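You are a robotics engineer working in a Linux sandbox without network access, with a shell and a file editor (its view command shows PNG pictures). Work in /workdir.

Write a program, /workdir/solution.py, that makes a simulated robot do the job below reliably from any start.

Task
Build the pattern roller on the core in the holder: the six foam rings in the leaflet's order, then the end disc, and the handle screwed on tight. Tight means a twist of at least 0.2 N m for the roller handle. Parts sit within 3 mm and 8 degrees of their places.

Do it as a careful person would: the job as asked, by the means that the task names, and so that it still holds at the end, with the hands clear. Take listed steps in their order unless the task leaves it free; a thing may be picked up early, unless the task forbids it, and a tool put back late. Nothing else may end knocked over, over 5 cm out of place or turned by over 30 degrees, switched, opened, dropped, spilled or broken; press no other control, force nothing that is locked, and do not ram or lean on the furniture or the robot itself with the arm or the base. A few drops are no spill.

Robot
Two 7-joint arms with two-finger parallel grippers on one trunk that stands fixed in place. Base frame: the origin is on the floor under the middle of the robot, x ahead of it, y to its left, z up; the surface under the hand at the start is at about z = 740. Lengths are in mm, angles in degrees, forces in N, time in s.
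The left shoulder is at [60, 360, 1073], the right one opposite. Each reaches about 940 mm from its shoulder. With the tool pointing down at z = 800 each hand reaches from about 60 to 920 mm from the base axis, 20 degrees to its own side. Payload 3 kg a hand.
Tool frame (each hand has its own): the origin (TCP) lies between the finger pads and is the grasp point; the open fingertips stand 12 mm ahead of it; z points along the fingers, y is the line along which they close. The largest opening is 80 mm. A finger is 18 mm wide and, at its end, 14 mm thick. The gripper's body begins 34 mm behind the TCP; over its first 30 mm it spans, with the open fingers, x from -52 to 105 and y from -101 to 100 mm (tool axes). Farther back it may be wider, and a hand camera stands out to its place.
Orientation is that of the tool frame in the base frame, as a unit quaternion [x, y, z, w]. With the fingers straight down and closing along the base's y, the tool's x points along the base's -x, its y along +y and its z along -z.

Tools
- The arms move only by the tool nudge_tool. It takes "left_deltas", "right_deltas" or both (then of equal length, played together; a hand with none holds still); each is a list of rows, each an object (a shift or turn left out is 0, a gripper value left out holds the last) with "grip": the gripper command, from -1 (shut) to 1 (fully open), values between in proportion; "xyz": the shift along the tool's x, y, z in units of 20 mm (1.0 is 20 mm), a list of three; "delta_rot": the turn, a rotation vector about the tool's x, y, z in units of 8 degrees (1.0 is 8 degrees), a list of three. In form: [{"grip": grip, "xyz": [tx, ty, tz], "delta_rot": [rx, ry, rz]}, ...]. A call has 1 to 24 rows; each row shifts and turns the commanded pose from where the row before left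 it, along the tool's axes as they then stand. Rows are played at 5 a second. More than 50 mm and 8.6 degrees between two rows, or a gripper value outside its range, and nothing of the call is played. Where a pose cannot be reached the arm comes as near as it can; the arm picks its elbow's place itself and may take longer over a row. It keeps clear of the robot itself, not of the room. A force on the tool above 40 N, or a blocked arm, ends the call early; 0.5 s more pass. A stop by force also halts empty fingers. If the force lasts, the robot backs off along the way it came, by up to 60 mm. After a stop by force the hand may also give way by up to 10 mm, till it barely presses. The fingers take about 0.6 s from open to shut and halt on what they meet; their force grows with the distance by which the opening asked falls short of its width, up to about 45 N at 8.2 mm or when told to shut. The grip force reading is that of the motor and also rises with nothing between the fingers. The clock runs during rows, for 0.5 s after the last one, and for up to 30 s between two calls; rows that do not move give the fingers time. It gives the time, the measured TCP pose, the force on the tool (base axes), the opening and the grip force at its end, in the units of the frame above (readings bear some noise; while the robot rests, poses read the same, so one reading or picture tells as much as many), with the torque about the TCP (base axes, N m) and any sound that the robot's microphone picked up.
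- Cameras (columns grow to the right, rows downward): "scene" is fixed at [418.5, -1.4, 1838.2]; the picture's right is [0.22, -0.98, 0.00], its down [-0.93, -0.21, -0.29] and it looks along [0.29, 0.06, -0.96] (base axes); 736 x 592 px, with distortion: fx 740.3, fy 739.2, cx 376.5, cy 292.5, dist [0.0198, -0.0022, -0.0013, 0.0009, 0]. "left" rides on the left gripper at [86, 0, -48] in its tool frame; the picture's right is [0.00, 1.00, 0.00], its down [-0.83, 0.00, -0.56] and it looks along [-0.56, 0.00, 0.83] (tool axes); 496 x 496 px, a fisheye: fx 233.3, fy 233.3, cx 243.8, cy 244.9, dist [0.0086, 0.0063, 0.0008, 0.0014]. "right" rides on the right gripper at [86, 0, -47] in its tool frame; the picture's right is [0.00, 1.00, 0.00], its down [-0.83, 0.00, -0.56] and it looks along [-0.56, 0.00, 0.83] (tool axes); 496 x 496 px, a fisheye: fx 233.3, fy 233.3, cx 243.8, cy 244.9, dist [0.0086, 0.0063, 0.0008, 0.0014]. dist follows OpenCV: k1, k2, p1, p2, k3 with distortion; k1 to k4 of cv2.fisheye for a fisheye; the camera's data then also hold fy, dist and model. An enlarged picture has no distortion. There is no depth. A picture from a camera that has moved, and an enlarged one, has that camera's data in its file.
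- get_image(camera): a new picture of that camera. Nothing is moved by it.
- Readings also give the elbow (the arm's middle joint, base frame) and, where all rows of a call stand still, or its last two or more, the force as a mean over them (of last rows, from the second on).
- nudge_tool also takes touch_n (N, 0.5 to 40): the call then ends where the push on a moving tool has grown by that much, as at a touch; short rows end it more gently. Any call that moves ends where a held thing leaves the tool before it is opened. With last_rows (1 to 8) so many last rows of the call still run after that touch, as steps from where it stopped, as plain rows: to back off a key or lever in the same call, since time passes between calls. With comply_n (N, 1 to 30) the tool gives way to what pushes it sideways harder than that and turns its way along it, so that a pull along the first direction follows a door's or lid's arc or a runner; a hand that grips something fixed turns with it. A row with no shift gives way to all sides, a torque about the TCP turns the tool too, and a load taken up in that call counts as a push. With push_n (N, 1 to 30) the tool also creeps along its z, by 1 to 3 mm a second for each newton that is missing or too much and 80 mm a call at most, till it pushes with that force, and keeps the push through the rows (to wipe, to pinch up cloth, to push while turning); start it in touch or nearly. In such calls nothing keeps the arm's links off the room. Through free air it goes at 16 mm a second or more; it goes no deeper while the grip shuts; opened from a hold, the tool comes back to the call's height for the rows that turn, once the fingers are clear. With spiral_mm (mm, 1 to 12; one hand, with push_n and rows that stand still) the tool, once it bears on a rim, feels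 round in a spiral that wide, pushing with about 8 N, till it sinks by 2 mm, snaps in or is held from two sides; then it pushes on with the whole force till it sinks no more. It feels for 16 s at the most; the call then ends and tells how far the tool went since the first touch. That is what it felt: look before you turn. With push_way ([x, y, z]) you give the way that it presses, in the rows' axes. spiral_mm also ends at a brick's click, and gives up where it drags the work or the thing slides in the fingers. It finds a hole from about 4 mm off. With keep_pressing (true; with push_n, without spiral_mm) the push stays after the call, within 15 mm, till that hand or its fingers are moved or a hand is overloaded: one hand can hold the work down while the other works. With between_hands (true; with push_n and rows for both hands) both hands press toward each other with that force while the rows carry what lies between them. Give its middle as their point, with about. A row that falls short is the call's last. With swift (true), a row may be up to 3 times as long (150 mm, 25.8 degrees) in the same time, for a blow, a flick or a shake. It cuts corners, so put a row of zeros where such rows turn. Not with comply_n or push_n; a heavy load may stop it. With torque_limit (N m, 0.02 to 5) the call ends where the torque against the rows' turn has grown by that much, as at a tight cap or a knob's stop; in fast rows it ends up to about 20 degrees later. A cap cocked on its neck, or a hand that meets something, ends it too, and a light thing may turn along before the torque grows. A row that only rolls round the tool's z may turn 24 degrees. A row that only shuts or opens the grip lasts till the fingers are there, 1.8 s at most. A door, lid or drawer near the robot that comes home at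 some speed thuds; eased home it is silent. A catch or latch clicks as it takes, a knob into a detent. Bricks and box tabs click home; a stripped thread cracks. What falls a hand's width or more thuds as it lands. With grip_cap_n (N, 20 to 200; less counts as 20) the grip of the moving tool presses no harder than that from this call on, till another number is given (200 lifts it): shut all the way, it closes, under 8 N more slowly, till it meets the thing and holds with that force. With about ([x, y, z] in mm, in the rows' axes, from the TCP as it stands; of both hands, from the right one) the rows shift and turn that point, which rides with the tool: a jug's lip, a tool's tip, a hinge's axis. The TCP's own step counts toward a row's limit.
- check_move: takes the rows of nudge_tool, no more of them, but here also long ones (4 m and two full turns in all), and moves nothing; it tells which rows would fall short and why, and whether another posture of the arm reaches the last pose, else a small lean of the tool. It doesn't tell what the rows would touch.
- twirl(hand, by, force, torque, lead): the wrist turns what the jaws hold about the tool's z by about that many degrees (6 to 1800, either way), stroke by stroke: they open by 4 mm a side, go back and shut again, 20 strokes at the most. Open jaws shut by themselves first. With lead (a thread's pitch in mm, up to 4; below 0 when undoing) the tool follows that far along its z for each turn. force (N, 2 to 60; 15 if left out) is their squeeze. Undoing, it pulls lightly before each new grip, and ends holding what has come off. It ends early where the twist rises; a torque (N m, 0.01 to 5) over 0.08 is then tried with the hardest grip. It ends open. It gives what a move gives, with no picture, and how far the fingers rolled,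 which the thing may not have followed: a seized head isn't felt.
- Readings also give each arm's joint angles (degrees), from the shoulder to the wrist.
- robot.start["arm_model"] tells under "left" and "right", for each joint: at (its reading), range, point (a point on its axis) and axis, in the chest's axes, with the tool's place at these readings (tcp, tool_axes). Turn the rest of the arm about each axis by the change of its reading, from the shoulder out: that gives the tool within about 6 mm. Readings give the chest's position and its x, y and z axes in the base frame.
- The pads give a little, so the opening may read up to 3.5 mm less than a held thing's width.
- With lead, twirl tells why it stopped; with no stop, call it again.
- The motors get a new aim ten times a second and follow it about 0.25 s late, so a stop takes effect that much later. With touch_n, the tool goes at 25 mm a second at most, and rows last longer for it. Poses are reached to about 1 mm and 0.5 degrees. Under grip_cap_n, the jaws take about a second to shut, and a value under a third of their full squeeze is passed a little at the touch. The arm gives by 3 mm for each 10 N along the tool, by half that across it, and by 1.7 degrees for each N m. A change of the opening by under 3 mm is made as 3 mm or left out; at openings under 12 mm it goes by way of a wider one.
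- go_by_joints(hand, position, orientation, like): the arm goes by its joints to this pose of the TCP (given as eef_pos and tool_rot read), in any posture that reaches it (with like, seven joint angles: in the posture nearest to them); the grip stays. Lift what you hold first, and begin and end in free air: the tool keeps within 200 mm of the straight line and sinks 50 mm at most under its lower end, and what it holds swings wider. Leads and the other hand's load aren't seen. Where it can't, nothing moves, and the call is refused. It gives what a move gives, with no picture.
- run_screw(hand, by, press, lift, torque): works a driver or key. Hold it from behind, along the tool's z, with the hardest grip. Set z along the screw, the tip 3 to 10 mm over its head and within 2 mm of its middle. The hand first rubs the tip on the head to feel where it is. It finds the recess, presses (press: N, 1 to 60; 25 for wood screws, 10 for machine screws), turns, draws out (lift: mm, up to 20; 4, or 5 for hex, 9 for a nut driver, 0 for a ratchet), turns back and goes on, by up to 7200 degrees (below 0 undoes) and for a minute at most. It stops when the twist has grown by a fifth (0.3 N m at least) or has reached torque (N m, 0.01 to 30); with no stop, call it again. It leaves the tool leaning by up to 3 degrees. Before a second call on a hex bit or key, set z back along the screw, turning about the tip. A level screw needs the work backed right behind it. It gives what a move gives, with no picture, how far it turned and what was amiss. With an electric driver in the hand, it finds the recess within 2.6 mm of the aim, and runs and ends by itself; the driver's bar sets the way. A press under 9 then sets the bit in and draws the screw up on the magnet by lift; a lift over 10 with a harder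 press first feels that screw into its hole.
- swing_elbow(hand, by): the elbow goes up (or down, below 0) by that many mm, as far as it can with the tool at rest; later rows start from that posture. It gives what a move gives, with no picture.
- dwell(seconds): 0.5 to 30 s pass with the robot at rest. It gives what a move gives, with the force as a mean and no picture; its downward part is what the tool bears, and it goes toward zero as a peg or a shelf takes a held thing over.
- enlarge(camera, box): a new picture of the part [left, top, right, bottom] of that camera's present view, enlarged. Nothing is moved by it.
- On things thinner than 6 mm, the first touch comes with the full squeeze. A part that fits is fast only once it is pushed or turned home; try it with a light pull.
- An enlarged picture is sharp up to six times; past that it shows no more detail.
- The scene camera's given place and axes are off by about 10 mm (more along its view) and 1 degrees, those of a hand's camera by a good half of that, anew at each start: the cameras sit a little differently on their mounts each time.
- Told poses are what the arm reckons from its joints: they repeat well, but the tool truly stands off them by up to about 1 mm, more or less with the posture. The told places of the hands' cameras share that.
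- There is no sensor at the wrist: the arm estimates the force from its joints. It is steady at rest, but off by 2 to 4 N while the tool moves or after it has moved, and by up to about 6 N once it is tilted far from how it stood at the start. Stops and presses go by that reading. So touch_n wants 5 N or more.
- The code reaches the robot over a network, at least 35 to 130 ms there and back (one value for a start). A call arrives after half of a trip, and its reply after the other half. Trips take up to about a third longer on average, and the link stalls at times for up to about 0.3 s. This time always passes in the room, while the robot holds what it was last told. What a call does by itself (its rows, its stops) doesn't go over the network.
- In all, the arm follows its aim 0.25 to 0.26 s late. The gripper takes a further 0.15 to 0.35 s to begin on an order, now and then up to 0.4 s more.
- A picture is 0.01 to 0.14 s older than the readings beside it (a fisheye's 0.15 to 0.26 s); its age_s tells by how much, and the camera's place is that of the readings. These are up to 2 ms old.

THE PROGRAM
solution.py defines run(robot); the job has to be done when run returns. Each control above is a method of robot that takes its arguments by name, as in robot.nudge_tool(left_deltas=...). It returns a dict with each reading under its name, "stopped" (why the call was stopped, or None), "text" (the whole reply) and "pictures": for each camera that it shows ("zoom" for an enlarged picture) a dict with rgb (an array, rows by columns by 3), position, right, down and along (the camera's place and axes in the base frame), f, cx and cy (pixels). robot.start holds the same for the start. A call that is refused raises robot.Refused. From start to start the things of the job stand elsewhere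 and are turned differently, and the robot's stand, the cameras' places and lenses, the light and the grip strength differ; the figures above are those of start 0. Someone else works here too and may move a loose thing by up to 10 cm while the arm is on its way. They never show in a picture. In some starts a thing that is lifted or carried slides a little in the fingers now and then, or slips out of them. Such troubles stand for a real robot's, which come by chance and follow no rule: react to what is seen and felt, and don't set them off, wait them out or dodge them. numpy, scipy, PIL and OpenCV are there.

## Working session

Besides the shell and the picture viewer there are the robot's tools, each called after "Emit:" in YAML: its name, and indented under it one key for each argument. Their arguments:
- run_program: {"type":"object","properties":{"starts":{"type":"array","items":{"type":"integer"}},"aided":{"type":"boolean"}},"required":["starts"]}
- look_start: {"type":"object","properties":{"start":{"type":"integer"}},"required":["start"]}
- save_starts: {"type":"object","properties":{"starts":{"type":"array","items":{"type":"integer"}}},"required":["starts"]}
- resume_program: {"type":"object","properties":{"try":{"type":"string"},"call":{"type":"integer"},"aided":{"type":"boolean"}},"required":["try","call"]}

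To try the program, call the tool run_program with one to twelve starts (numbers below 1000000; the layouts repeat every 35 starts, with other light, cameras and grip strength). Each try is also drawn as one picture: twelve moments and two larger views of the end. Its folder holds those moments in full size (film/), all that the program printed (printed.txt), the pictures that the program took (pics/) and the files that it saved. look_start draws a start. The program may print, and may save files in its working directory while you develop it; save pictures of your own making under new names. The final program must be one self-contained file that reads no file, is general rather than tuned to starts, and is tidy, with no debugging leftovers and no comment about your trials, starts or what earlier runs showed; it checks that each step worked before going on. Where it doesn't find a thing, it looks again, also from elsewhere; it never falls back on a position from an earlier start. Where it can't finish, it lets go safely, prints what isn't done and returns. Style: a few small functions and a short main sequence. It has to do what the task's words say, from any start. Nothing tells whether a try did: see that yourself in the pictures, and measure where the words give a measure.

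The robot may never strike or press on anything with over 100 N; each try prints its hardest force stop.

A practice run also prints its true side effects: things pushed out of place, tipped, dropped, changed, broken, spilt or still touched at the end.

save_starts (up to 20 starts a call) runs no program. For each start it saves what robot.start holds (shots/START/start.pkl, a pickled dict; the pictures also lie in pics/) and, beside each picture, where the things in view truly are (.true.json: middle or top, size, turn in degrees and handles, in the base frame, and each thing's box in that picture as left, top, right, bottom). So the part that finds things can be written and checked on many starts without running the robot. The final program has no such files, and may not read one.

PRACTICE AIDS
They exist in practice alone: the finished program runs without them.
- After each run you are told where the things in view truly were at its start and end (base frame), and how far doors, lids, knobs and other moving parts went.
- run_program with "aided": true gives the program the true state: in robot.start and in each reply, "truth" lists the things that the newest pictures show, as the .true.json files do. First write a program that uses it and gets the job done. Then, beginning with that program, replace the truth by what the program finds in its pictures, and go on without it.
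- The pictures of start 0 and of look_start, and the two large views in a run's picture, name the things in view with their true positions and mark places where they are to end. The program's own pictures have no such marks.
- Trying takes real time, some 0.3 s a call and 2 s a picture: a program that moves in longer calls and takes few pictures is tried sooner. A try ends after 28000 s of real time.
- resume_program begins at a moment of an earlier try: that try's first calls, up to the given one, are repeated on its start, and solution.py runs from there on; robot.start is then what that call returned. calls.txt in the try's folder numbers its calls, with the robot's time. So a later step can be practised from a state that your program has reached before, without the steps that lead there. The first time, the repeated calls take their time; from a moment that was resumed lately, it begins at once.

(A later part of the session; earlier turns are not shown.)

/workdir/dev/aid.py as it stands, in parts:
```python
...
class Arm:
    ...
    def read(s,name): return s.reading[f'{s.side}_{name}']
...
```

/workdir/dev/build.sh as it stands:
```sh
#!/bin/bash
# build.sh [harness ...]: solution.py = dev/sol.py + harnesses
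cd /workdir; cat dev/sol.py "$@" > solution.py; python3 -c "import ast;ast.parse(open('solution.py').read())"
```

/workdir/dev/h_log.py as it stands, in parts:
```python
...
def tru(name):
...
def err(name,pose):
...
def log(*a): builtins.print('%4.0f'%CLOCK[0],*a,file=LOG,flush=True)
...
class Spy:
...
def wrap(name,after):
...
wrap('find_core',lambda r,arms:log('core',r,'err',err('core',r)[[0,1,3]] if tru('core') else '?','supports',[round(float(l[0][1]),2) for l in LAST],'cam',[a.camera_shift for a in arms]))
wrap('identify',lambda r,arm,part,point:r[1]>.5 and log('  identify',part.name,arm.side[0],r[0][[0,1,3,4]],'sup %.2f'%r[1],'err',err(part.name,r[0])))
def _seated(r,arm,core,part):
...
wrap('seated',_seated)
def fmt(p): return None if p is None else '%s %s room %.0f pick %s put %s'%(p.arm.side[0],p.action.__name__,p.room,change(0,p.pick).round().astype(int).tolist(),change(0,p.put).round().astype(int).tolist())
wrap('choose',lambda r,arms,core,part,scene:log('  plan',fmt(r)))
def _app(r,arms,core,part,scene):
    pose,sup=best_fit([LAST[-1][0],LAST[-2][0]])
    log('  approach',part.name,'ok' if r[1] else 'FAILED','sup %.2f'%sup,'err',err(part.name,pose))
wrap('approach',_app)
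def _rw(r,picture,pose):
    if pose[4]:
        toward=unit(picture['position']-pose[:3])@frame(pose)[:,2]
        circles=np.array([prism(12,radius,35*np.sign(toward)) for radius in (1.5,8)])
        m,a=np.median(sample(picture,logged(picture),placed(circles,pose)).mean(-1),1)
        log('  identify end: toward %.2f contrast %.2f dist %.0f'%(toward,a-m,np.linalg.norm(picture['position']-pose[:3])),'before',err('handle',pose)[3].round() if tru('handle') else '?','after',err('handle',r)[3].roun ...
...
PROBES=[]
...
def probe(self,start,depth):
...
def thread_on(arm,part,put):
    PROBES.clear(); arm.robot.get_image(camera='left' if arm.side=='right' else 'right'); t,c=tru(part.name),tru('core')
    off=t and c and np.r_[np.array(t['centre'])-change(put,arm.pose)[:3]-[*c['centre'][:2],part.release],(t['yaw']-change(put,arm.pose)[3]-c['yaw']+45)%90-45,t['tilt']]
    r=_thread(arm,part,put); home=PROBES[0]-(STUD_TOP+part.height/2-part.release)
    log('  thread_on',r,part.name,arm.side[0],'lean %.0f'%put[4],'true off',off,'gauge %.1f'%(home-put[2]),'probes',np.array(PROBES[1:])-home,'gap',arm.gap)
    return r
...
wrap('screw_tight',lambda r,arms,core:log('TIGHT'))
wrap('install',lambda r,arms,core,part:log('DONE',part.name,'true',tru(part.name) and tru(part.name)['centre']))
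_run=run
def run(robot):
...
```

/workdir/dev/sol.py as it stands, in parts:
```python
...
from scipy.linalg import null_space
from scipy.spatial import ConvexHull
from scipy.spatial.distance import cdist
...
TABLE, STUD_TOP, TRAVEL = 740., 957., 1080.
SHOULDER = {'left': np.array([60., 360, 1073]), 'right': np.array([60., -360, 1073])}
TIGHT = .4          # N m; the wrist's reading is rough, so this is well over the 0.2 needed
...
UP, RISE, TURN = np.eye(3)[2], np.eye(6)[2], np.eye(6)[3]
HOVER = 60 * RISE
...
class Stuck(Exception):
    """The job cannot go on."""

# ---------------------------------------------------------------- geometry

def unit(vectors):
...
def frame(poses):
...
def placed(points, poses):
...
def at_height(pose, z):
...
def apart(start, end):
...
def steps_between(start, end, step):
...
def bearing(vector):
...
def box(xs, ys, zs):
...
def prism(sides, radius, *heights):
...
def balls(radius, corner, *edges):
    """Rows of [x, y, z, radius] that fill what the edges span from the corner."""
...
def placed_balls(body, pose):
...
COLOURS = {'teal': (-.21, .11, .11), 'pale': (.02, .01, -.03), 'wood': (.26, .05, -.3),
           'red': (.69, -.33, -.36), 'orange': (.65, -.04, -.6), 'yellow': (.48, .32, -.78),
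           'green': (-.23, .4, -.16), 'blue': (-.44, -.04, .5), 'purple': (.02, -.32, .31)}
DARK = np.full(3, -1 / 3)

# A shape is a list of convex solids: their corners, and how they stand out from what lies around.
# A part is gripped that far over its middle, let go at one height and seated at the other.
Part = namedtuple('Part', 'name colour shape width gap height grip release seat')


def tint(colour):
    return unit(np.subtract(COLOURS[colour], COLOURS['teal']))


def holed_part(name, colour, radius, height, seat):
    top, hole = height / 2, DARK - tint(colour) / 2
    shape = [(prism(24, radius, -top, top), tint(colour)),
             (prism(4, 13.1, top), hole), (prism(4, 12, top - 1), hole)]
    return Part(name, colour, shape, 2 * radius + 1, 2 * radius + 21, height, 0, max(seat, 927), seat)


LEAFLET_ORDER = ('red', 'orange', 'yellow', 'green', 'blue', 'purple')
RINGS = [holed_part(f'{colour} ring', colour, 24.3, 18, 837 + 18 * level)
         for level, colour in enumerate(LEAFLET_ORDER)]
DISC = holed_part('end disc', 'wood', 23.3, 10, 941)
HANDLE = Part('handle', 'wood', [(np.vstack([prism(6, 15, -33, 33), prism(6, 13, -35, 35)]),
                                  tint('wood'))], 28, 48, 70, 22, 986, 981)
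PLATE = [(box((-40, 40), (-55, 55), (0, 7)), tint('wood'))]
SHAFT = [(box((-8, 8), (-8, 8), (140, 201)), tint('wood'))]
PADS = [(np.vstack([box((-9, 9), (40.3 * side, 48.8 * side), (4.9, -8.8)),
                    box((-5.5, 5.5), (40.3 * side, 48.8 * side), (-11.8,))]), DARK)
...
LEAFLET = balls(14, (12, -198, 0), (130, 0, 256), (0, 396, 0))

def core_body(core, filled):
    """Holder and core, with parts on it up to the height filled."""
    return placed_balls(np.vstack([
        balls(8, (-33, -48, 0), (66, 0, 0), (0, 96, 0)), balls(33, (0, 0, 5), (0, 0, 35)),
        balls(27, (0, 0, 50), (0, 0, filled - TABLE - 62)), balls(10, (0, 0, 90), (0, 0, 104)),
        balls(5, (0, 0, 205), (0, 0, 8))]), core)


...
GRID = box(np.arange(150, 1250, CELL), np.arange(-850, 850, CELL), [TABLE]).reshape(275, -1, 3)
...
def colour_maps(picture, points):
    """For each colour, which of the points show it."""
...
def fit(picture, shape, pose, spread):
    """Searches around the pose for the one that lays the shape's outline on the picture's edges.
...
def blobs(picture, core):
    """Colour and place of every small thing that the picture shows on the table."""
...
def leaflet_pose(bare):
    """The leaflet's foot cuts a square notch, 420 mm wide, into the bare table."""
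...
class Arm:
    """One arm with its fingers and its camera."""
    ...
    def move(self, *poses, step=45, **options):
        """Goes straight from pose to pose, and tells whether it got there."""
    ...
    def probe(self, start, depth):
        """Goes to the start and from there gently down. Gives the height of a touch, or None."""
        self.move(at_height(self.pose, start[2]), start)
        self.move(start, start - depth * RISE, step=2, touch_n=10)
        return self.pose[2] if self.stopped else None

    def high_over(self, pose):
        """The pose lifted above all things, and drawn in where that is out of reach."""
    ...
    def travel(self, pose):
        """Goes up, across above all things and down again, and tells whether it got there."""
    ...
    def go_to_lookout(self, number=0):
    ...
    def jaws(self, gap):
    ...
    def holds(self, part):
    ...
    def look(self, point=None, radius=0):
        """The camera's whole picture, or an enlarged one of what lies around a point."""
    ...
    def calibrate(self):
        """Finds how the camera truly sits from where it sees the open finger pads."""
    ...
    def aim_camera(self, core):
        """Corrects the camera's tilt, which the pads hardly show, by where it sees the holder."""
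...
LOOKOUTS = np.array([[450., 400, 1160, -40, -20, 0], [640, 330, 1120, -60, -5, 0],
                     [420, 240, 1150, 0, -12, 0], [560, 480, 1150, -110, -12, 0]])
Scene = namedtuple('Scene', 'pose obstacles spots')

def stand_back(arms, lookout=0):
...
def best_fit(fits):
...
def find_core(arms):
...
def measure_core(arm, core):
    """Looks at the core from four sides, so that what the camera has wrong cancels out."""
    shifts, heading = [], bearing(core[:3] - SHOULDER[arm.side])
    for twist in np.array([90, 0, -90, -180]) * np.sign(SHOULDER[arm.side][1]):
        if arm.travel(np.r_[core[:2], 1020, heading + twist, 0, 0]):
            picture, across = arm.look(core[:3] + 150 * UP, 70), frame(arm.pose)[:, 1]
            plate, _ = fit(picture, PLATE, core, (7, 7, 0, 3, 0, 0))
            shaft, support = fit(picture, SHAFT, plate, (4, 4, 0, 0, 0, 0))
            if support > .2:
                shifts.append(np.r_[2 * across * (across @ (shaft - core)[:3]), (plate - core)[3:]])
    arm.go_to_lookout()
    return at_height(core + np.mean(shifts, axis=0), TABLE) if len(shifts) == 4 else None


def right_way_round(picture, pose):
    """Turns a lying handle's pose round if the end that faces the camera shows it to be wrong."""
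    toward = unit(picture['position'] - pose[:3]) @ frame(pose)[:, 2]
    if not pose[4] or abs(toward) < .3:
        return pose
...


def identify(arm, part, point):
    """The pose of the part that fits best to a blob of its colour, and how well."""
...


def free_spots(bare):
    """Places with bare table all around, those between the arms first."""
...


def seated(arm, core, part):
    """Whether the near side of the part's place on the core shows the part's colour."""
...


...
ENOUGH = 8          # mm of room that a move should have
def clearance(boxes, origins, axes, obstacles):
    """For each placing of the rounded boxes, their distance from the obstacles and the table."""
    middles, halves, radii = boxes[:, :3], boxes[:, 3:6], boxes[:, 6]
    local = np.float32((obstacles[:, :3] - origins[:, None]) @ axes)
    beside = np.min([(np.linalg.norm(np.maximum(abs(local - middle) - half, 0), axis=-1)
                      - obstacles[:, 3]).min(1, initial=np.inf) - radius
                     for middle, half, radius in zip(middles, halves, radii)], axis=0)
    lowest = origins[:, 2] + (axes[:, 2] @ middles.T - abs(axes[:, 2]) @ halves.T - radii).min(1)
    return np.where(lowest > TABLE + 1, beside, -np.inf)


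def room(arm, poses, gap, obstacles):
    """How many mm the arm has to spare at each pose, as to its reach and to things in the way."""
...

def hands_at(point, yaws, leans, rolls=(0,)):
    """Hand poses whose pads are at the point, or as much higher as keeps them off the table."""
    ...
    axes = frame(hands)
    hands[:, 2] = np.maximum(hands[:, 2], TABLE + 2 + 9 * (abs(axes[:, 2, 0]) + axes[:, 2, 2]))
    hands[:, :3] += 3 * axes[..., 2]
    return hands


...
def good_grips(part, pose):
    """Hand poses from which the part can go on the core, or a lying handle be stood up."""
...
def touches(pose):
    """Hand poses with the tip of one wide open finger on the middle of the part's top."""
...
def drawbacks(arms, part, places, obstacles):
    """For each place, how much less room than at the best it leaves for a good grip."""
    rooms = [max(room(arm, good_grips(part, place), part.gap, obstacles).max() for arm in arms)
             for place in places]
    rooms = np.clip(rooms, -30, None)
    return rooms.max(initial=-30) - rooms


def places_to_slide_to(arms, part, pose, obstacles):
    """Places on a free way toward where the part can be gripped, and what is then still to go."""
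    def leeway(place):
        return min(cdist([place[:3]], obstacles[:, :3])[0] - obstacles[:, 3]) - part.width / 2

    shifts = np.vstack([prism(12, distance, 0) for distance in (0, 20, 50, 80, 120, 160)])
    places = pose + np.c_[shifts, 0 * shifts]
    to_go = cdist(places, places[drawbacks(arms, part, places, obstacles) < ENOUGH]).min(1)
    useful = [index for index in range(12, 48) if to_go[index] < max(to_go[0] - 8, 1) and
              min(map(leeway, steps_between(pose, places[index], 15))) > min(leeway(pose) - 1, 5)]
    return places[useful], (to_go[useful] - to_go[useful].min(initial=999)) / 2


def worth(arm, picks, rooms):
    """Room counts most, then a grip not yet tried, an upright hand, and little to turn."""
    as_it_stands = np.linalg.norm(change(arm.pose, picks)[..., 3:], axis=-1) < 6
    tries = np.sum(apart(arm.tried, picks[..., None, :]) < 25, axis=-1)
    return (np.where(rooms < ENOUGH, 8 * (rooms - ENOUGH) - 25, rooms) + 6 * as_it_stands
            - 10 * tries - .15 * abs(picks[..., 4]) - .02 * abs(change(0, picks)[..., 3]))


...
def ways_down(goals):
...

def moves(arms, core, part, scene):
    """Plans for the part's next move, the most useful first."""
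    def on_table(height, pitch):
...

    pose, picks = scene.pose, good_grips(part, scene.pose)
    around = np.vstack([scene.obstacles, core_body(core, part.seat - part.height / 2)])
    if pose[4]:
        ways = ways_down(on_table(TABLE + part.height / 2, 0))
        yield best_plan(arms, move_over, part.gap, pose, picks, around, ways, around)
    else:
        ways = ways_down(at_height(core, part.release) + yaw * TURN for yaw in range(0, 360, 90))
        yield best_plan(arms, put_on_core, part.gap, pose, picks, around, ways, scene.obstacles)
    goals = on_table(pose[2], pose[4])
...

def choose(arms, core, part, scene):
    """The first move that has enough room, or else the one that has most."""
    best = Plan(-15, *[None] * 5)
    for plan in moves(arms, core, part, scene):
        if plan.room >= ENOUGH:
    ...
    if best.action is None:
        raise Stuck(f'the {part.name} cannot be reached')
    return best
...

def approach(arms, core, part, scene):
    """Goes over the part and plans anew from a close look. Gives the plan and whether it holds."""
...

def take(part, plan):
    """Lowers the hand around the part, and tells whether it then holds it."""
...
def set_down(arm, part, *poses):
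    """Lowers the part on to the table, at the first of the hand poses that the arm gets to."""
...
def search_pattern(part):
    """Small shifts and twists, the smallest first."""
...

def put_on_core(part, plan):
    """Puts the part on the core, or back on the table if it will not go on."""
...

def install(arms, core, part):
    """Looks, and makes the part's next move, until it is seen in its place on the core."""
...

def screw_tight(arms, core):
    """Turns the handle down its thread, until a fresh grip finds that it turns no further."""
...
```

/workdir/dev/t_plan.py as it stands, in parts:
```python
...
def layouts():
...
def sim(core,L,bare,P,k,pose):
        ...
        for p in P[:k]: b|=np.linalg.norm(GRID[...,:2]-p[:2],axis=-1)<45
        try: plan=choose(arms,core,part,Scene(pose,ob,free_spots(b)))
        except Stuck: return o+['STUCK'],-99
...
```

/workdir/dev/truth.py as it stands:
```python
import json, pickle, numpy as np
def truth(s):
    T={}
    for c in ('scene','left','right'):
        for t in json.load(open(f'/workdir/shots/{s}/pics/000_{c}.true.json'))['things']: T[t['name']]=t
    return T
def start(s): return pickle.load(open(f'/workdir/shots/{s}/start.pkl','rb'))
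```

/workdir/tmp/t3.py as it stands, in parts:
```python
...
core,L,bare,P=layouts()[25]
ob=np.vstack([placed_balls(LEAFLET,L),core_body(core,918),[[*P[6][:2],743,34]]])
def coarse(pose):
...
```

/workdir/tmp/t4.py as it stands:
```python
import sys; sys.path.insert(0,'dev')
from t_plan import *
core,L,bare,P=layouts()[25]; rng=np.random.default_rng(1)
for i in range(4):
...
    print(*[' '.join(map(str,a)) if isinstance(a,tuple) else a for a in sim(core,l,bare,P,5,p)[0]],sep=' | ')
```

Emit:
run_program:
  starts: [9,26]
  aided: true

```text
start 9: the program ran to its end; ended at 887 s after 399 calls; force stops 0; side effects: none; picture: runs/037_start9/film.png
truly, at the start (base frame, mm): dotted foam ring middle [741.0, 91.0, 749.0], turned -102.0 degrees; barred foam ring middle [614.0, -126.0, 749.0], turned -130.0 degrees; starred foam ring middle [648.0, -210.0, 749.0], turned -173.0 degrees; chequered foam ring middle [796.0, -102.0, 749.0], turned -112.0 degrees; speckled foam ring middle [649.0, 106.0, 749.0], turned -161.0 degrees; diamond foam ring middle [921.0, -234.0, 749.0], turned -112.0 degrees; end disc middle [615.0, -311.0, 745.0], turned 81.0 degrees; roller handle middle [755.0, 221.0, 753.0], turned -165.0 degrees; roller core middle [710.0, 0.0, 852.0], turned -90.0 degrees
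truly, at the end (base frame, mm): dotted foam ring middle [741.0, 91.0, 749.0], turned -102.0 degrees; barred foam ring middle [584.0, -124.0, 749.0], turned 41.0 degrees; starred foam ring middle [739.0, -162.0, 767.0], turned 159.0 degrees; chequered foam ring middle [796.0, -102.0, 749.0], turned -112.0 degrees; speckled foam ring middle [576.0, 92.0, 749.0], turned 174.0 degrees; diamond foam ring middle [921.0, -234.0, 749.0], turned -112.0 degrees; end disc middle [599.0, 134.0, 754.0], turned 20.0 degrees; roller handle middle [755.0, 221.0, 753.0], turned -165.0 degrees
orange (31, 749, 0); yellow (19, 749, 0); blue (75, 749, 0); end (26, 763, 0); end (56, 745, 180); end (37, 745, 180); orange (41, 749, 180); yellow (27, 767, 90); blue (32, 749, 0); end (213, 745, 0); end (30, 745, 0); end (45, 754, 24); orange (66, 749, 180); blue (50, 749, 0); end (53, 745, 0); end (66, 745, 0); end (67, 745, 0); orange (34, 749, 180); end (58, 745, 0); end (28, 745, 0); end (36, 745, 0); orange (19, 749, 180); blue (24, 749, 0); end (46, 745, 0); end (27, 754, 157);

start 26: the program ran to its end; ended at 992 s after 443 calls; force stops 0; side effects: none; picture: runs/037_start26/film.png
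truly, at the start (base frame, mm): dotted foam ring middle [702.0, -43.0, 749.0], turned 155.0 degrees; barred foam ring middle [867.0, -19.0, 749.0], turned -73.0 degrees; starred foam ring middle [790.0, 142.0, 749.0], turned 45.0 degrees; chequered foam ring middle [728.0, 268.0, 749.0], turned -148.0 degrees; speckled foam ring middle [577.0, 107.0, 749.0], turned 71.0 degrees; diamond foam ring middle [611.0, -262.0, 749.0], turned 14.0 degrees; end disc middle [672.0, -179.0, 745.0], turned -9.0 degrees; roller handle middle [821.0, -100.0, 753.0], turned 177.0 degrees; roller core middle [710.0, 50.0, 852.0], turned -90.0 degrees
truly, at the end (base frame, mm): dotted foam ring middle [702.0, -43.0, 749.0], turned 155.0 degrees; barred foam ring middle [867.0, -19.0, 749.0], turned -73.0 degrees; starred foam ring middle [790.0, 142.0, 749.0], turned 45.0 degrees; chequered foam ring middle [649.0, -204.0, 749.0], turned -144.0 degrees; speckled foam ring middle [530.0, 27.0, 749.0], turned 43.0 degrees; diamond foam ring middle [633.0, 26.0, 749.0], turned -39.0 degrees; end disc middle [635.0, -139.0, 745.0], turned -30.0 degrees; roller handle middle [821.0, -100.0, 753.0], turned 177.0 degrees
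green (16, 760, 25); blue (25, 749, 0); purple (33, 749, 0); end (54, 745, 0); end (27, 745, 0); end (9, 754, 23); green (20, 749, 0); blue (35, 749, 0); purple (145, 749, 180); end (25, 745, 0); end (21, 745, 0); end (42, 745, 0); green (261, 749, 0); blue (35, 749, 180); purple (59, 749, 180); end (12, 745, 0); end (16, 745, 0); end (46, 745, 0); green (29, 754, 11); blue (43, 749, 180); end (41, 745, 0); end (21, 763, 0); end (50, 745, 0); green (80, 749, 0); blue (127, 749, 0); end (44, 745, 0); end (62, 745, 0); end (101, 745, 0);
```

```bash
cd /workdir
grep -n "DONE purple\|DONE end" runs/035_start9/log.txt | cut -c1-60; t=$(grep "DONE purple" runs/035_start9/log.txt | awk '{print $1}'); awk -v t=$t '$2>=t-1 && $2<=t+1' runs/035_start9/calls.txt | head -3
cat > dev/h_twist.py <<'E'

TW=25
def run(robot):
    robot=Spy(robot); arms=[Arm(robot,s) for s in SHOULDER]
    for a in arms: a.calibrate()
    core=np.array([710.,0,740,0,0,0])
    for a in arms: a.aim_camera(core)
    global thread_on
    keep=thread_on
    def thread_on(arm,part,put):
        print('level',arm.probe(put+TW*TURN+12*RISE,18)-put[2]); return True
    install(arms,core,DISC); print({k:tru('end')[k] for k in('centre','yaw','tilt')},tru('core') and tru('core')['yaw'],tru('purple')['yaw']); thread_on=keep
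    install(arms,core,HANDLE); screw_tight(arms,core); stand_back(arms); [a.look() for a in arms]
    print({k:tru('end')[k] for k in('centre','yaw','tilt')},tru('purple')['yaw'],tru('handle')['centre'])
E
dev/build.sh dev/h_log.py dev/h_twist.py
```

```text
47: 384 DONE purple ring true [710.0, 0.0, 927.0]
55: 435 DONE end disc true [710.0, 0.0, 941.0]
224 383.5 s nudge_tool
225 383.5 s get_image
226 383.7 s get_image
```

Emit:
resume_program:
  try: "035_start9"
  call: 224
  aided: true

```text
start 9: the program ran to its end; ended at 690 s after 122 calls; force stops 0; side effects: none; picture: runs/038_start9/film.png
truly, at the start (base frame, mm): dotted foam ring middle [741.0, 91.0, 749.0], turned -102.0 degrees; barred foam ring middle [614.0, -126.0, 749.0], turned -130.0 degrees; starred foam ring middle [648.0, -210.0, 749.0], turned -173.0 degrees; chequered foam ring middle [796.0, -102.0, 749.0], turned -112.0 degrees; speckled foam ring middle [649.0, 106.0, 749.0], turned -161.0 degrees; diamond foam ring middle [921.0, -234.0, 749.0], turned -112.0 degrees; end disc middle [615.0, -311.0, 745.0], turned 81.0 degrees; roller handle middle [755.0, 221.0, 753.0], turned -165.0 degrees; roller core middle [710.0, 0.0, 852.0], turned -90.0 degrees
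truly, at the end (base frame, mm): dotted foam ring middle [710.0, 0.0, 837.0], turned 1.0 degrees; barred foam ring middle [710.0, 0.0, 855.0], turned -89.0 degrees; starred foam ring middle [710.0, 0.0, 873.0], turned -179.0 degrees; chequered foam ring middle [710.0, 0.0, 891.0], turned -89.0 degrees; speckled foam ring middle [710.0, 0.0, 909.0], turned -180.0 degrees; diamond foam ring middle [710.0, 0.0, 927.0], turned 0.0 degrees; end disc middle [710.0, -1.0, 941.0], turned -179.0 degrees; roller handle middle [710.0, 0.0, 981.0], turned -39.0 degrees
level 4.519473364851137
{'centre': [710.0, 0.0, 945.0], 'yaw': -154.0, 'tilt': 1} -90.0 0.0
{'centre': [710.0, -1.0, 941.0], 'yaw': -179.0, 'tilt': 0} 0.0 [710.0, 0.0, 981.0]
```

```bash
cd /workdir; sed -i 's/^TW=25/TW=-12/' dev/h_twist.py; dev/build.sh dev/h_log.py dev/h_twist.py; cat > dev/quiet.txt <<'E'
E
```

```text
(no output)
```

Emit:
resume_program:
  try: "035_start9"
  call: 224
  aided: true

```text
start 9: the program ran to its end; ended at 679 s after 114 calls; force stops 0; side effects: none; picture: runs/039_start9/film.png
truly, at the start (base frame, mm): dotted foam ring middle [741.0, 91.0, 749.0], turned -102.0 degrees; barred foam ring middle [614.0, -126.0, 749.0], turned -130.0 degrees; starred foam ring middle [648.0, -210.0, 749.0], turned -173.0 degrees; chequered foam ring middle [796.0, -102.0, 749.0], turned -112.0 degrees; speckled foam ring middle [649.0, 106.0, 749.0], turned -161.0 degrees; diamond foam ring middle [921.0, -234.0, 749.0], turned -112.0 degrees; end disc middle [615.0, -311.0, 745.0], turned 81.0 degrees; roller handle middle [755.0, 221.0, 753.0], turned -165.0 degrees; roller core middle [710.0, 0.0, 852.0], turned -90.0 degrees
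truly, at the end (base frame, mm): dotted foam ring middle [710.0, 0.0, 837.0], turned 0.0 degrees; barred foam ring middle [711.0, 0.0, 855.0], turned -90.0 degrees; starred foam ring middle [710.0, 0.0, 873.0], turned 180.0 degrees; chequered foam ring middle [710.0, 0.0, 891.0], turned -90.0 degrees; speckled foam ring middle [710.0, 0.0, 909.0], turned 180.0 degrees; diamond foam ring middle [710.0, 0.0, 927.0], turned 0.0 degrees; end disc middle [710.0, 0.0, 941.0], turned 180.0 degrees; roller handle middle [710.0, 0.0, 981.0], turned -44.0 degrees
level 3.4194733648511146
{'centre': [710.0, 0.0, 941.0], 'yaw': -179.0, 'tilt': 0} -90.0 0.0
{'centre': [710.0, 0.0, 941.0], 'yaw': 180.0, 'tilt': 0} 0.0 [710.0, 0.0, 981.0]
```

```bash
cd /workdir; cp dev/sol.py dev/sol_v5.py
python3 - <<'E'
s=open('dev/sol.py').read()
def rep(a,b):
    global s
    assert s.count(a)==1,a
    s=s.replace(a,b)
def cut(a,b,new):
    global s
    i=s.index(a); j=s.index(b,i) if b else len(s); s=s[:i]+new+s[j:]
rep("TRIES = 20          # rounds of looking and handling for one part","ROUNDS = 50         # of looking and handling, at the most")
cut("# A shape is a list","PLATE = ",'''# A shape is a list of convex solids: their corners, and how they stand out from what lies around.
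# A part is gripped that far over its middle, let go at one height and seated at the other.
# The slack is how far short of that it may stop when let go, at the first try and at the last.
Part = namedtuple('Part', 'name colour shape width gap height grip release seat slack')


def tint(colour):
    return unit(np.subtract(COLOURS[colour], COLOURS['teal']))


def holed_part(name, colour, radius, height, seat, slack):
    top, hole, width = height / 2, DARK - tint(colour) / 2, 2 * radius + 1
    shape = [(prism(24, radius, -top, top), tint(colour)),
             (prism(4, 13.1, top), hole), (prism(4, 12, top - 1), hole)]
    return Part(name, colour, shape, width, width + 20, height, 0, max(seat, 927), seat, slack)


LEAFLET_ORDER = ('red', 'orange', 'yellow', 'green', 'blue', 'purple')
RINGS = [holed_part(f'{colour} ring', colour, 24.3, 18, 837 + 18 * level, (12, 16))
         for level, colour in enumerate(LEAFLET_ORDER)]
DISC = holed_part('end disc', 'wood', 23.3, 10, 941, (1.5, 9))
HEXAGON = [(np.vstack([prism(6, 15, -33, 33), prism(6, 13, -35, 35)]), tint('wood'))]
HANDLE = Part('handle', 'wood', HEXAGON, 28, 48, 70, 22, 986, 981, (2.5, 2.5))
PARTS = [*RINGS, DISC, HANDLE]
''')
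cut("def core_body(","# -------",'''def core_body(core, part):
    """Holder and core, with the rings that go on before the part."""
    return placed_balls(np.vstack([
        balls(8, (-33, -48, 0), (66, 0, 0), (0, 96, 0)), balls(33, (0, 0, 5), (0, 0, 35)),
        balls(27, (0, 0, 50), (0, 0, 26)), balls(10, (0, 0, 90), (0, 0, 104)),
        balls(5, (0, 0, 205), (0, 0, 8)),
        *[(0, 0, ring.seat - TABLE - 3, 33) for ring in RINGS if ring.seat < part.seat]]), core)


''')
rep("Scene = namedtuple('Scene', 'pose obstacles spots')","Scene = namedtuple('Scene', 'core part pose obstacles spots')")
rep('''            shaft, support = fit(picture, SHAFT, plate, (4, 4, 0, 0, 0, 0))
            if support > .2:
                shifts.append(np.r_[2 * across * (across @ (shaft - core)[:3]), (plate - core)[3:]])
''','''            shaft, _ = best_fit([(plate, .35), *(fit(picture, SHAFT, plate, (far, far, 0, 0, 0, 0))
                                                 for far in (1.5, 4))])
            if support > .45:
                shifts.append(np.r_[2 * across * (across @ (shaft - core)[:3]), (plate - core)[3:]])
''')
rep("plate, _ = fit(picture, PLATE, core, (7, 7, 0, 3, 0, 0))","plate, support = fit(picture, PLATE, core, (7, 7, 0, 3, 0, 0))")
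cut("def identify(","def free_spots(",'''def identify(picture, part, near):
    """The pose of the part that fits best to what shows near the given pose, and how well.

    A part that has fallen may be on its side, or raised on something; then its rim alone is fitted.
    """
    def attempt(shape, height, turn, pitch, spread):
        ray = unit(picture['position'] - near[:3])
        middle = near[:3] + ray * (TABLE + height - near[2]) / ray[2]
        return fit(picture, shape, np.r_[middle, near[3] + turn, pitch, 0], (8, 8, *spread))

    upright = attempt(part.shape, part.height / 2, 0, 0, (0, 25, 0, 0))
    if upright[1] > .7:
        return upright
    lying = best_fit(attempt(part.shape[:1], part.width / 2 - 1, turn, -90, (0, 20, 0, 0))
                     for turn in (0, -60, 60))
    if part is HANDLE:
        return best_fit([upright, (right_way_round(picture, lying[0]), lying[1])])
    raised, support = attempt(part.shape[:1], part.height / 2 + 9, 0, 0, (5, 0, 12, 12))
    raised = np.r_[raised[:2], max(raised[2], TABLE + part.height / 2 + 3), 0, 0, 0]
    return best_fit([upright, (lying[0], .8 * lying[1]), (raised, .8 * support)])


''')
rep("if not pose[4] or abs(toward) < .3:","if abs(toward) < .3:")
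cut("def seated(","# -------",'''def seated(picture, core, part):
    """Whether the part's colour shows in its place on the core, on both sides of the shaft."""
    place = np.r_[core[:2], part.seat + part.grip, bearing(picture['position'] - core[:3]), 0, 0]
    aside = part.width / 2 - np.arange(8, 11)
    patch = box([.37 * part.width], [*aside, *-aside], range(-2, 3))
    return colour_maps(picture, placed(patch, place)[None])[part.colour].mean() > .6


def locate(part, sightings):
    """The part's pose, if one of the blobs of its colour is the part; near views count more."""
    fits = []
    for arm, colour, point in sightings:
        if colour == part.colour:
            pose, support = identify(arm.look(point, 70), part, np.r_[point, 0, 0, 0])
            if support > .62:
                fits.append((pose, support - np.linalg.norm(point - arm.pose[:3]) / 2000))
    return best_fit(fits)[0]


def survey(arms, core, in_place):
    """Notes which parts are in place, and finds the next one. Gives None if there is none left."""
    bare, others = False, []
    for lookout in range(len(LOOKOUTS)):
        stand_back(arms, lookout)
        sightings = []
        if lookout == 0:
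            in_place.clear()
        for arm in arms:
            picture, stack = arm.look(), arm.look(at_height(core, 920), 110)
            in_place.update(part.name for part in PARTS if seated(stack, core, part))
            sightings += [(arm, *blob) for blob in blobs(picture, core)]
            bare = bare | colour_maps(picture, GRID)['teal']
        others += sightings
        part = next((part for part in PARTS if part.name not in in_place), HANDLE)
        if (pose := locate(part, sightings)) is not None:
            stand_back(arms)
            loose = [[*point[:2], TABLE + 3, 34 if colour == 'wood' else 28]
                     for _, colour, point in others
                     if colour != part.colour or np.linalg.norm(point[:2] - pose[:2]) > 45]
            obstacles = np.vstack([placed_balls(LEAFLET, leaflet_pose(bare)), *loose])
            return Scene(core, part, pose, obstacles, free_spots(bare))
        if len(in_place) == len(PARTS):
            return None
    raise Stuck(f'the {part.name} was not found')


''')
rep("TABLE + 2 + 9 * (","TABLE + 1 + 9 * (")
rep("def moves(arms, core, part, scene):","def moves(arms, scene):")
rep('''    pose, picks = scene.pose, good_grips(part, scene.pose)
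    around = np.vstack([scene.obstacles, core_body(core, part.seat - part.height / 2)])
    if pose[4]:
        ways = ways_down(on_table(TABLE + part.height / 2, 0))
''','''    core, part, pose = scene[:3]
    picks, around = good_grips(part, pose), np.vstack([scene.obstacles, core_body(core, part)])
    if pose[4]:
        ways = ways_down(on_table(TABLE + HANDLE.height / 2, 0))
''')
rep('''    else:
        ways = ways_down(at_height(core''','''    elif pose[2] < TABLE + part.height / 2 + 2:
        ways = ways_down(at_height(core''')
rep("def choose(arms, core, part, scene):","def choose(arms, scene):")
rep("in moves(arms, core, part, scene):","in moves(arms, scene):")
rep("raise Stuck(f'the {part.name} cannot be reached')","raise Stuck(f'the {scene.part.name} cannot be reached')")
cut("def approach(","def take(",'''def approach(arms, scene):
    """Goes over the part and plans anew from a close look. Gives the plan and whether it holds."""
    plan = choose(arms, scene)
    for _ in range(3):
        arm = plan.arm
        if not arm.travel(plan.pick + HOVER):
            break
        pose, support = identify(arm.look(scene.pose, 70), scene.part, scene.pose)
        if support < .58:
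            break
        scene = scene._replace(pose=pose)
        plan = choose(arms, scene)
        if plan.arm is not arm:
            arm.go_to_lookout()
        elif apart(arm.pose, plan.pick + HOVER) < 25:
            return plan, True
    return plan, False


''')
cut("def thread_on(","def put_on_core(",'''def gauge(arm, put):
    """Touches the handle's rim on the stud, to learn the hand's height with the stud in its hole."""
    drop, across = STUD_TOP + HANDLE.height / 2 - HANDLE.release, frame(put)[:, 1]
    inward = across * np.sign(across @ (SHOULDER[arm.side] - put[:3]))
    arm.probe(put + np.r_[9 * inward + (drop + 14) * UP, 0, 0, 0], 24)
    return arm.pose[2] - drop


def thread_on(arm, part, put):
    """Feels for the way on to the core, and tells whether the part has gone on."""
    home, offsets = gauge(arm, put) if part is HANDLE else put[2], search_pattern(part)
    for offset, slack in zip(offsets, np.linspace(*part.slack, len(offsets))):
        start = at_height(put + offset, arm.pose[2] + 5)
        arm.probe(start, start[2] - home + 6)
        if not arm.holds(part):
            break
        if arm.pose[2] < home + slack:
            return True
    return False


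''')
rep('''        """Goes to the start and from there gently down. Gives the height of a touch, or None."""''','''        """Goes to the start and from there gently down to a touch."""''')
rep('''        return self.pose[2] if self.stopped else None
''','')
cut("def install(","def screw_tight(",'''def assemble(arms, core, in_place):
    """Looks, and makes the next part's next move, until all are seen in their places."""
    for _ in range(ROUNDS):
        scene = survey(arms, core, in_place)
        if scene is None:
            return
        plan, ready = approach(arms, scene)
        plan.arm.tried = np.vstack([plan.arm.tried, plan.pick])
        if ready:
            plan.arm.jaws(plan.gap)
            plan.action(scene.part, plan)
            plan.arm.jaws(plan.gap)
    raise Stuck(f'the {scene.part.name} would not go on')


''')
cut("def run(",None,'''def run(robot):
    arms, in_place = [Arm(robot, side) for side in SHOULDER], set()
    try:
        for arm in arms:
            arm.calibrate()
        core = find_core(arms)
        for arm in arms:
            arm.aim_camera(core)
        assemble(arms, core, in_place)
        screw_tight(arms, core)
        stand_back(arms)
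    except Stuck as trouble:
        steps = [f'putting on the {part.name}' for part in PARTS if part.name not in in_place]
        print(f'Stopped because {trouble}. Not done: {", ".join([*steps, "tightening the handle"])}.')
        for arm in arms:
            arm.move(arm.high_over(arm.pose))
''')
open('dev/sol.py','w').write(s)

s=open('dev/h_log.py').read()
cut("wrap('identify'","def fmt(",'''def _id(r,picture,part,near):
    close=__import__('sys')._getframe(2).f_code.co_name=='approach'; e=err(part.name,r[0]); odd=part is not HANDLE and (r[0][4] or r[0][2]>TABLE+part.height/2+1)
    if close or r[1]>.5: log('  ODD' if odd and r[1]>.55 else '  identify','close' if close else 'far',part.name,r[0][:5],'sup %.2f'%r[1],'err',e)
wrap('identify',_id)
def _seated(r,picture,core,part):
    t=tru(part.name)
    if t and r!=(abs(t['centre'][2]-part.seat)<6): log('  seated WRONG',part.name,r,'true z',t['centre'][2],'from',picture['position'])
wrap('seated',_seated)
wrap('survey',lambda r,arms,core,in_place:log('DONE %d'%len(in_place),r and r.part.name))
''')
rep("wrap('choose',lambda r,arms,core,part,scene:","wrap('choose',lambda r,arms,scene:")
cut("def _app(","def _rw(","wrap('approach',lambda r,arms,scene:r[1] or log('  approach FAILED',scene.part.name))\n")
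rep("home=PROBES[0]-(STUD_TOP+part.height/2-part.release)","home=PROBES.pop(0)-6 if part is HANDLE else put[2]")
rep("np.array(PROBES[1:])-home","(np.array(PROBES)-home)[:14],len(PROBES)")
cut("wrap('install'","_run=run","")
open('dev/h_log.py','w').write(s)
s=open('dev/t_plan.py').read()
s=s.replace("choose(arms,core,part,Scene(pose,ob,free_spots(b)))","choose(arms,Scene(core,part,pose,ob,free_spots(b)))")
open('dev/t_plan.py','w').write(s)
E
cat > dev/brief.sh <<'E'
#!/bin/bash
# brief.sh run...: the unusual lines of a log
for r in "$@"; do f=/workdir/runs/$r/log.txt; echo "== $r: $(grep -c 'DONE' $f) rounds; probes $(grep thread_on $f | sed 's/.*\] \([0-9]*\) gap.*/\1/' | tr '\n' ' '); twirls $(grep twirl $f | awk '{printf int($NF)" "}'); $(grep -c dragged $f) drags; $(grep -c REFUSED $f) refused; core $(grep -o 'err \[[^]]*\] supp' $f | sed 's/  */ /g; s/ supp//'); $(tail -1 $f)"
grep -v "REFUSED go_by\|identify\|plan . [a-z_]* room \([4-9]\|1[0-9]\|2[0-9]\) \|DONE\|real\|swivel\|TIGHT\|thread_on True\|twirl\| core \[\|dragged\|TOUCH \[ *[0-9.]* *[-0-9.]* *7[0-9][0-9]\|set_down \[[-0-9. ]\{0,36\}\] gap 2[5-9]\|set_down.* gap \(0.0\|42.[0-9]\)" $f | sed 's/  */ /g; s/{.position.*} //' | cut -c1-170 | head -${N:-16}; done
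E
dev/build.sh dev/h_log.py; python3 dev/t_plan.py | grep "drag\|LOOP\|STUCK\| -\?[0-7] -\?[0-9]* -\?[0-9]* >" | cut -d'|' -f1,2,7- | sed 's/ > [-0-9]* [-0-9]*//g'; python3 tmp/t4.py | sed 's/ > [-0-9]* [-0-9]*//g'
```

```text
0 | purple ring | r 5 16 -36 drag [-13. -48.] | r 13 250 48 put_ | 2s
5 | orange ring | l 22 4 16 drag [-13.  48.] | l 19 10 -10 put_ | 6s
5 | handle | l 7 86 10 move | r 22 150 -20 move | l 18 0 0 put_ | 0s
6 | end disc | l 17 212 44 drag [-35. -35.] | r 17 80 -28 put_ | 2s
8 | yellow ring | l 16 348 -20 drag [13. 48.] | l 8 350 -28 put_ | 3s
11 | orange ring | l 17 200 12 drag [-5. 19.] | l 8 100 30 put_ | 4s
12 | green ring | r 10 356 -12 drag [ 21. -77.] | r 21 60 -28 put_ | 4s
15 | purple ring | l 22 8 8 drag [ 5. 19.] | l 13 260 -20 put_ | 6s
16 | green ring | l 20 4 4 drag [14. 14.] | l 14 250 -20 put_ | 9s
21 | blue ring | l 12 40 24 drag [19.  5.] | l 16 50 30 put_ | 8s
22 | end disc | l 4 228 52 drag [-48. -13.] | l 15 230 40 put_ | 2s
25 | purple ring | l -4 96 32 drag [ -5. -19.] | l -3 112 44 drag [  5. -19.] | l -11 236 48 drag [-57. -57.] | l 15 210 40 put_ | 6s
26 | orange ring | r 10 256 28 drag [-77. -21.] | r 19 140 10 put_ | 2s
29 | purple ring | r 8 340 -8 drag [-13. -48.] | r 14 260 48 put_ | 2s
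l -5 88 28 drag [-19.   5.] | l -3 80 16 drag [-35.  35.] | l 5 84 12 drag [-19.  -5.] | l 4 84 16 drag [-19.   5.] | l 10 12 -20 drag [-5. 19.] | l 13 24 -12 drag [-57.  57.] | l 17 30 0 put_
l -4 88 28 drag [-19.   5.] | l -2 76 24 drag [-19.  -5.] | l 5 68 20 drag [-19.   5.] | l 8 68 20 drag [-19.   5.] | l 6 68 24 drag [ 14. -14.] | l 6 52 20 drag [ -5. -19.] | l 8 208 48 drag [-57. -57.] | l 12 270 10 put_
l -3 108 36 drag [ -5. -19.] | l -5 84 40 drag [  5. -19.] | l -11 216 52 drag [-57. -57.] | l 14 210 40 put_
l -2 108 36 drag [  5. -19.] | l -7 116 48 drag [  5. -19.] | STUCK
```

```bash
cd /workdir; cat > tmp/t6.py <<'E'
import sys; sys.path.insert(0,'dev')
from t_plan import *
import sol
core,L,bare,P=layouts()[25]; rng=np.random.default_rng(1); cb=sol.core_body; sol.core_body=lambda c,p:cb(c,RINGS[0])
for i in range(5):
    p=P[5]+np.r_[rng.normal(0,4,2),0,0,0,0]; l=L+np.r_[rng.normal(0,4,2),0,0,0,0]
    print(*[' '.join(map(str,a)) if isinstance(a,tuple) else a for a in sim(core,l,bare,P,5,p)[0]],sep=' | ')
E
python3 tmp/t6.py | sed 's/ > [-0-9]* [-0-9]*//g'; sed -i "s/core_body(core,918)/core_body(core,RINGS[5])/" tmp/t3.py; python3 tmp/t3.py | sed 's/[lr] *[0-9]*,[-0-9 ]\{3\}//g'
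```

```text
l -5 88 28 drag [-19.   5.] | l -1 108 24 drag [ -5. -19.] | l -3 76 28 drag [  5. -19.] | l -2 220 40 drag [ -5. -19.] | l 3 36 -36 drag [ -5. -19.] | l 11 210 48 put_
l -4 88 28 drag [-19.   5.] | l 0 84 28 drag [ 14. -14.] | l -1 116 32 drag [-19.   5.] | l -3 72 24 drag [ -5. -19.] | l -4 192 52 drag [-57. -57.] | r 12 250 48 put_
l -3 108 36 drag [-14. -14.] | l 1 108 36 drag [ -5. -19.] | l -1 220 40 drag [ -5. -19.] | l 4 36 -32 drag [ -5. -19.] | l 10 210 48 put_
l -2 104 32 drag [ -5. -19.] | l 0 112 44 drag [ -5. -19.] | l 1 216 44 drag [ -5. -19.] | l 6 212 40 drag [-13. -48.] | l 10 200 48 put_
l -5 116 32 drag [-14. -14.] | l 0 108 36 drag [ -5. -19.] | l 0 40 -36 drag [ -5. -19.] | l 6 36 -32 drag [ -5. -19.] | l 10 210 48 put_
               755            775            795            815            835            855            875            895
245   6/ 22   9/ 22                                                             -22/-15 -22/-20
225                  1/ 22  -2/ 18                               -14/ -5 -22/-13 -22/-17
205                 -7/ 18  -6/ 14 -13/  9 -13/  6 -16/  0 -22/-11 -22/-12
185                 -4/ 11  -2/  8  -8/  9 -11/  9 -14/  0 -21/ -4 -22/ -7
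165                 -5/ 14  -0/  7  -2/  9  -5/ 10  -7/  2 -15/ -1 -19/  0
145                -10/  5  -0/  4  -8/  5  -4/  9  -6/  8 -13/ -2 -28/  2
125                 -5/ 18 -16/ 14 -16/  8  -8/  4  -6/ -0 -12/ -5 -46/  3
105                 -4/ 22  -1/ 22 -14/ 16  -9/ 10  -8/ -3 -37/ -8 -63/ -4
 85                  7/ 22   1/ 22   3/ 19  -4/ 15   8/  5 -45/ -6 -67/-11
 65  20/ 22  16/ 22  14/ 22  11/ 22  12/ 18   5/ 12 -25/  2 -61/-10
 45  22/ 22  22/ 22  20/ 22  17/ 22  19/ 21   8/ 16 -27/ 11 -99/-10
```

```bash
cd /workdir; python3 - <<'E'
s=open('dev/sol.py').read()
a=s.index("def places_to_slide_to("); b=s.index("def worth(")
s=s[:a]+'''def places_to_slide_to(arms, part, pose, obstacles):
    """Places on the roomiest way to where the part can be gripped, and what is then still to go."""
    def leeway(place):
        return min(cdist([place[:3]], obstacles[:, :3])[0] - obstacles[:, 3]) - part.width / 2

    shifts = box(*[range(-140, 141, 20)] * 2, [0])
    places, lengths, here = pose + np.c_[shifts, 0 * shifts], cdist(shifts, shifts), len(shifts) // 2
    rooms = [min(leeway(place), best_room(arms, touches(place)[::13], 80, obstacles))
             for place in places]
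    toil = np.where(lengths < 30, lengths * np.clip(ENOUGH - np.array(rooms), 1, 99), 0)
    ends = np.flatnonzero(drawbacks(arms, part, places, obstacles) < ENOUGH)
    to_go = dijkstra(toil, indices=ends, min_only=True)
    useful = [index for index in np.flatnonzero(to_go < max(to_go[here], 1))
              if 0 < lengths[here, index] < 85 and min(leeway(pose) - 1, 5)
              < min(map(leeway, steps_between(pose, places[index], 15)))]
    return places[useful], (to_go[useful] - to_go[useful].min(initial=np.inf)) / 5


'''+s[b:]
s=s.replace('''    rooms = [max(room(arm, good_grips(part, place), part.gap, obstacles).max() for arm in arms)
             for place in places]
''','''    rooms = [best_room(arms, good_grips(part, place), part.gap, obstacles) for place in places]
''')
s=s.replace('''def hands_at(''','''def best_room(arms, poses, gap, obstacles):
    return max(room(arm, poses, gap, obstacles).max() for arm in arms)


def hands_at(''')
s=s.replace("from scipy.spatial import ConvexHull","from scipy.sparse.csgraph import dijkstra\nfrom scipy.spatial import ConvexHull")
open('dev/sol.py','w').write(s)
E
(python3 dev/t_plan.py 0 5 6 8 11 12 15 16 21 22 25 26 29| grep "drag\|LOOP\|STUCK" | cut -d'|' -f1,7- | sed 's/ > [-0-9]* [-0-9]*//g') > tmp/o1.txt & timeout 570 python3 -u tmp/t4.py | sed 's/ > [-0-9]* [-0-9]*//g'; cat tmp/o1.txt
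```

```text
l -10 88 28 drag [-60.  20.] | l 7 76 12 drag [-20.  20.] | l 5 12 -20 drag [-20.  20.] | l 12 24 -12 drag [-60.  60.] | l 22 40 0 put_
l -6 88 28 drag [-40.  20.] | l 2 80 16 drag [-40.  20.] | l 1 16 -20 drag [-40.  40.] | l 22 28 0 drag [-40.  20.] | l 14 240 0 put_
```

```bash
cd /workdir; cat tmp/o1.txt; pkill -f t_plan.py; cat > tmp/t7.py <<'E'
import sys; sys.path.insert(0,'dev')
from t_plan import *
import cProfile,pstats
core,L,bare,P=layouts()[25]
ob=np.vstack([placed_balls(LEAFLET,L),core_body(core,RINGS[5])]); print(len(ob))
cProfile.run('places_to_slide_to(arms,RINGS[5],P[5],ob)','tmp/p.out'); pstats.Stats('tmp/p.out').sort_stats('cumtime').print_stats(12)
E
python3 tmp/t7.py | cut -c1-150 | grep -v "^$"
```

```text
825
Sat Dec 26 06:26:53 2026    tmp/p.out
         1479891 function calls (1479662 primitive calls) in 29.418 seconds
   Ordered by: cumulative time
   List reduced from 208 to 12 due to restriction <12>
   ncalls  tottime  percall  cumtime  percall filename:lineno(function)
        1    0.000    0.000   29.418   29.418 {built-in method builtins.exec}
        1    0.000    0.000   29.418   29.418 <string>:1(<module>)
        1    0.006    0.006   29.418   29.418 /workdir/dev/sol.py:629(places_to_slide_to)
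      450    0.001    0.000   21.151    0.047 /workdir/dev/sol.py:584(best_room)
      479    0.002    0.000   21.150    0.044 {built-in method builtins.max}
     1350    0.004    0.000   21.149    0.016 /workdir/dev/sol.py:585(<genexpr>)
      900    0.098    0.000   21.141    0.023 /workdir/dev/sol.py:567(room)
     1074    8.972    0.008   18.055    0.017 /workdir/dev/sol.py:556(clearance)
      225    0.027    0.000    8.043    0.036 /workdir/dev/sol.py:614(touches)
    34717    7.860    0.000    7.860    0.000 {method 'reduce' of 'numpy.ufunc' objects}
      450    2.657    0.006    5.966    0.013 /workdir/dev/sol.py:588(hands_at)
```

```bash
cd /workdir; python3 - <<'E'
s=open('dev/sol.py').read()
def rep(a,b):
    global s
    assert s.count(a)==1,a
    s=s.replace(a,b)
rep('''    rooms = [min(leeway(place), best_room(arms, touches(place)[::13], 80, obstacles))
             for place in places]
''','''    hands = touches(pose)[::13] - pose
    rooms = [min(leeway(place), best_room(arms, hands + place, 80, obstacles)) for place in places]
''')
rep("to_go = dijkstra(toil, indices=ends, min_only=True)","to_go = 2 * np.sqrt(dijkstra(toil, indices=ends, min_only=True))")
rep("(to_go[useful] - to_go[useful].min(initial=np.inf)) / 5","to_go[useful] - to_go[useful].min(initial=np.inf)")
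rep('''    middles, halves, radii = boxes[:, :3], boxes[:, 3:6], boxes[:, 6]
    local = np.float32((obstacles[:, :3] - origins[:, None]) @ axes)
    beside = np.min([(np.linalg.norm(np.maximum(abs(local - middle) - half, 0), axis=-1)
                      - obstacles[:, 3]).min(1, initial=np.inf) - radius
                     for middle, half, radius in zip(middles, halves, radii)], axis=0)
''','''    middles, halves, radii = boxes[:, :3], boxes[:, 3:6], boxes[:, 6]
    local = np.float32((obstacles[:, :3] - origins[:, None]) @ axes).transpose(2, 0, 1).copy()
    beside = np.inf
    for middle, half, radius in zip(middles.tolist(), halves.tolist(), radii):
        squares = sum(np.maximum(abs(x - at) - size, 0) ** 2 for x, at, size in zip(local, middle, half))
        beside = np.minimum(beside, (np.sqrt(squares) - obstacles[:, 3]).min(1, initial=np.inf) - radius)
''')
open('dev/sol.py','w').write(s)
E
python3 tmp/t7.py | grep seconds; timeout 560 python3 -u tmp/t4.py | sed -u 's/ > [-0-9]* [-0-9]*//g'
```

```text
         1460141 function calls (1459912 primitive calls) in 7.381 seconds
l -4 92 28 drag [-20.  20.] | l -6 88 20 drag [-60.  20.] | l 5 12 -20 drag [-20.  20.] | l 12 24 -12 drag [-60.  60.] | l 22 40 0 put_
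l -4 92 28 drag [-20.  20.] | l -2 88 20 drag [-40.  20.] | l 6 84 16 drag [-20.   0.] | l 1 12 -20 drag [-20.  20.] | l 12 24 -12 drag [-60.  60.] | l 19 40 0 put_
l -3 88 28 drag [-20.  20.] | l -3 84 20 drag [-60.  20.] | l 4 76 12 drag [ 0. 20.] | l 10 20 -20 drag [-20.   0.] | l 13 24 -12 drag [-40.  60.] | l 21 30 -10 put_
l -3 84 28 drag [-40.  20.] | l 4 76 16 drag [-20.  20.] | l 5 80 12 drag [-20.  20.] | l 8 20 -20 drag [-20.   0.] | l 14 20 -12 drag [-40.  60.] | l 20 30 -10 put_
```

```bash
cd /workdir; timeout 570 python3 -u dev/t_plan.py 0 5 6 8 11 12 15 16 21 22 25 26 29| grep "drag\|LOOP\|STUCK" | cut -d'|' -f1,7- | sed 's/ > [-0-9]* [-0-9]*//g'
```

```text
0 | l 10 68 36 drag [ 0. 80.] | l 10 130 40 put_ | 10s
5 | l 22 4 16 drag [-40.  60.] | l 20 280 0 put_ | 16s
6 | l 17 212 44 drag [-40. -60.] | l 22 50 -20 put_ | 8s
8 | l 13 344 -24 drag [  0. -20.] | r 9 16 -24 drag [  0. -40.] | r 13 128 -8 drag [-40. -20.] | r -1 275 20 move | l 15 0 0 put_ | 43s
11 | l 11 196 12 drag [-20.  40.] | l 16 200 10 put_ | 12s
12 | r 10 356 -12 drag [  0. -80.] | r 22 80 -28 put_ | 11s
15 | l 22 8 8 drag [-60.  60.] | l 22 290 0 put_ | 16s
16 | l 20 4 4 drag [ 0. 20.] | l 14 0 0 put_ | 20s
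21 | l 14 36 24 drag [20. 20.] | l 16 50 30 put_ | 18s
22 | l 4 228 52 drag [-60. -60.] | l 17 40 -28 put_ | 8s
25 | l -3 88 28 drag [-20.  20.] | l -3 84 20 drag [-60.  20.] | l 7 76 16 drag [ 20. -20.] | l 5 64 16 drag [  0. -20.] | l 3 56 28 drag [  0. -40.] | l 8 132 -4 drag [-60. -60.] | r 22 70 -20 put_ | 69s
26 | r 8 252 32 drag [-80. -20.] | r 20 140 10 put_ | 9s
29 | r 8 340 -8 drag [-20. -80.] | r 21 50 -20 put_ | 9s
```

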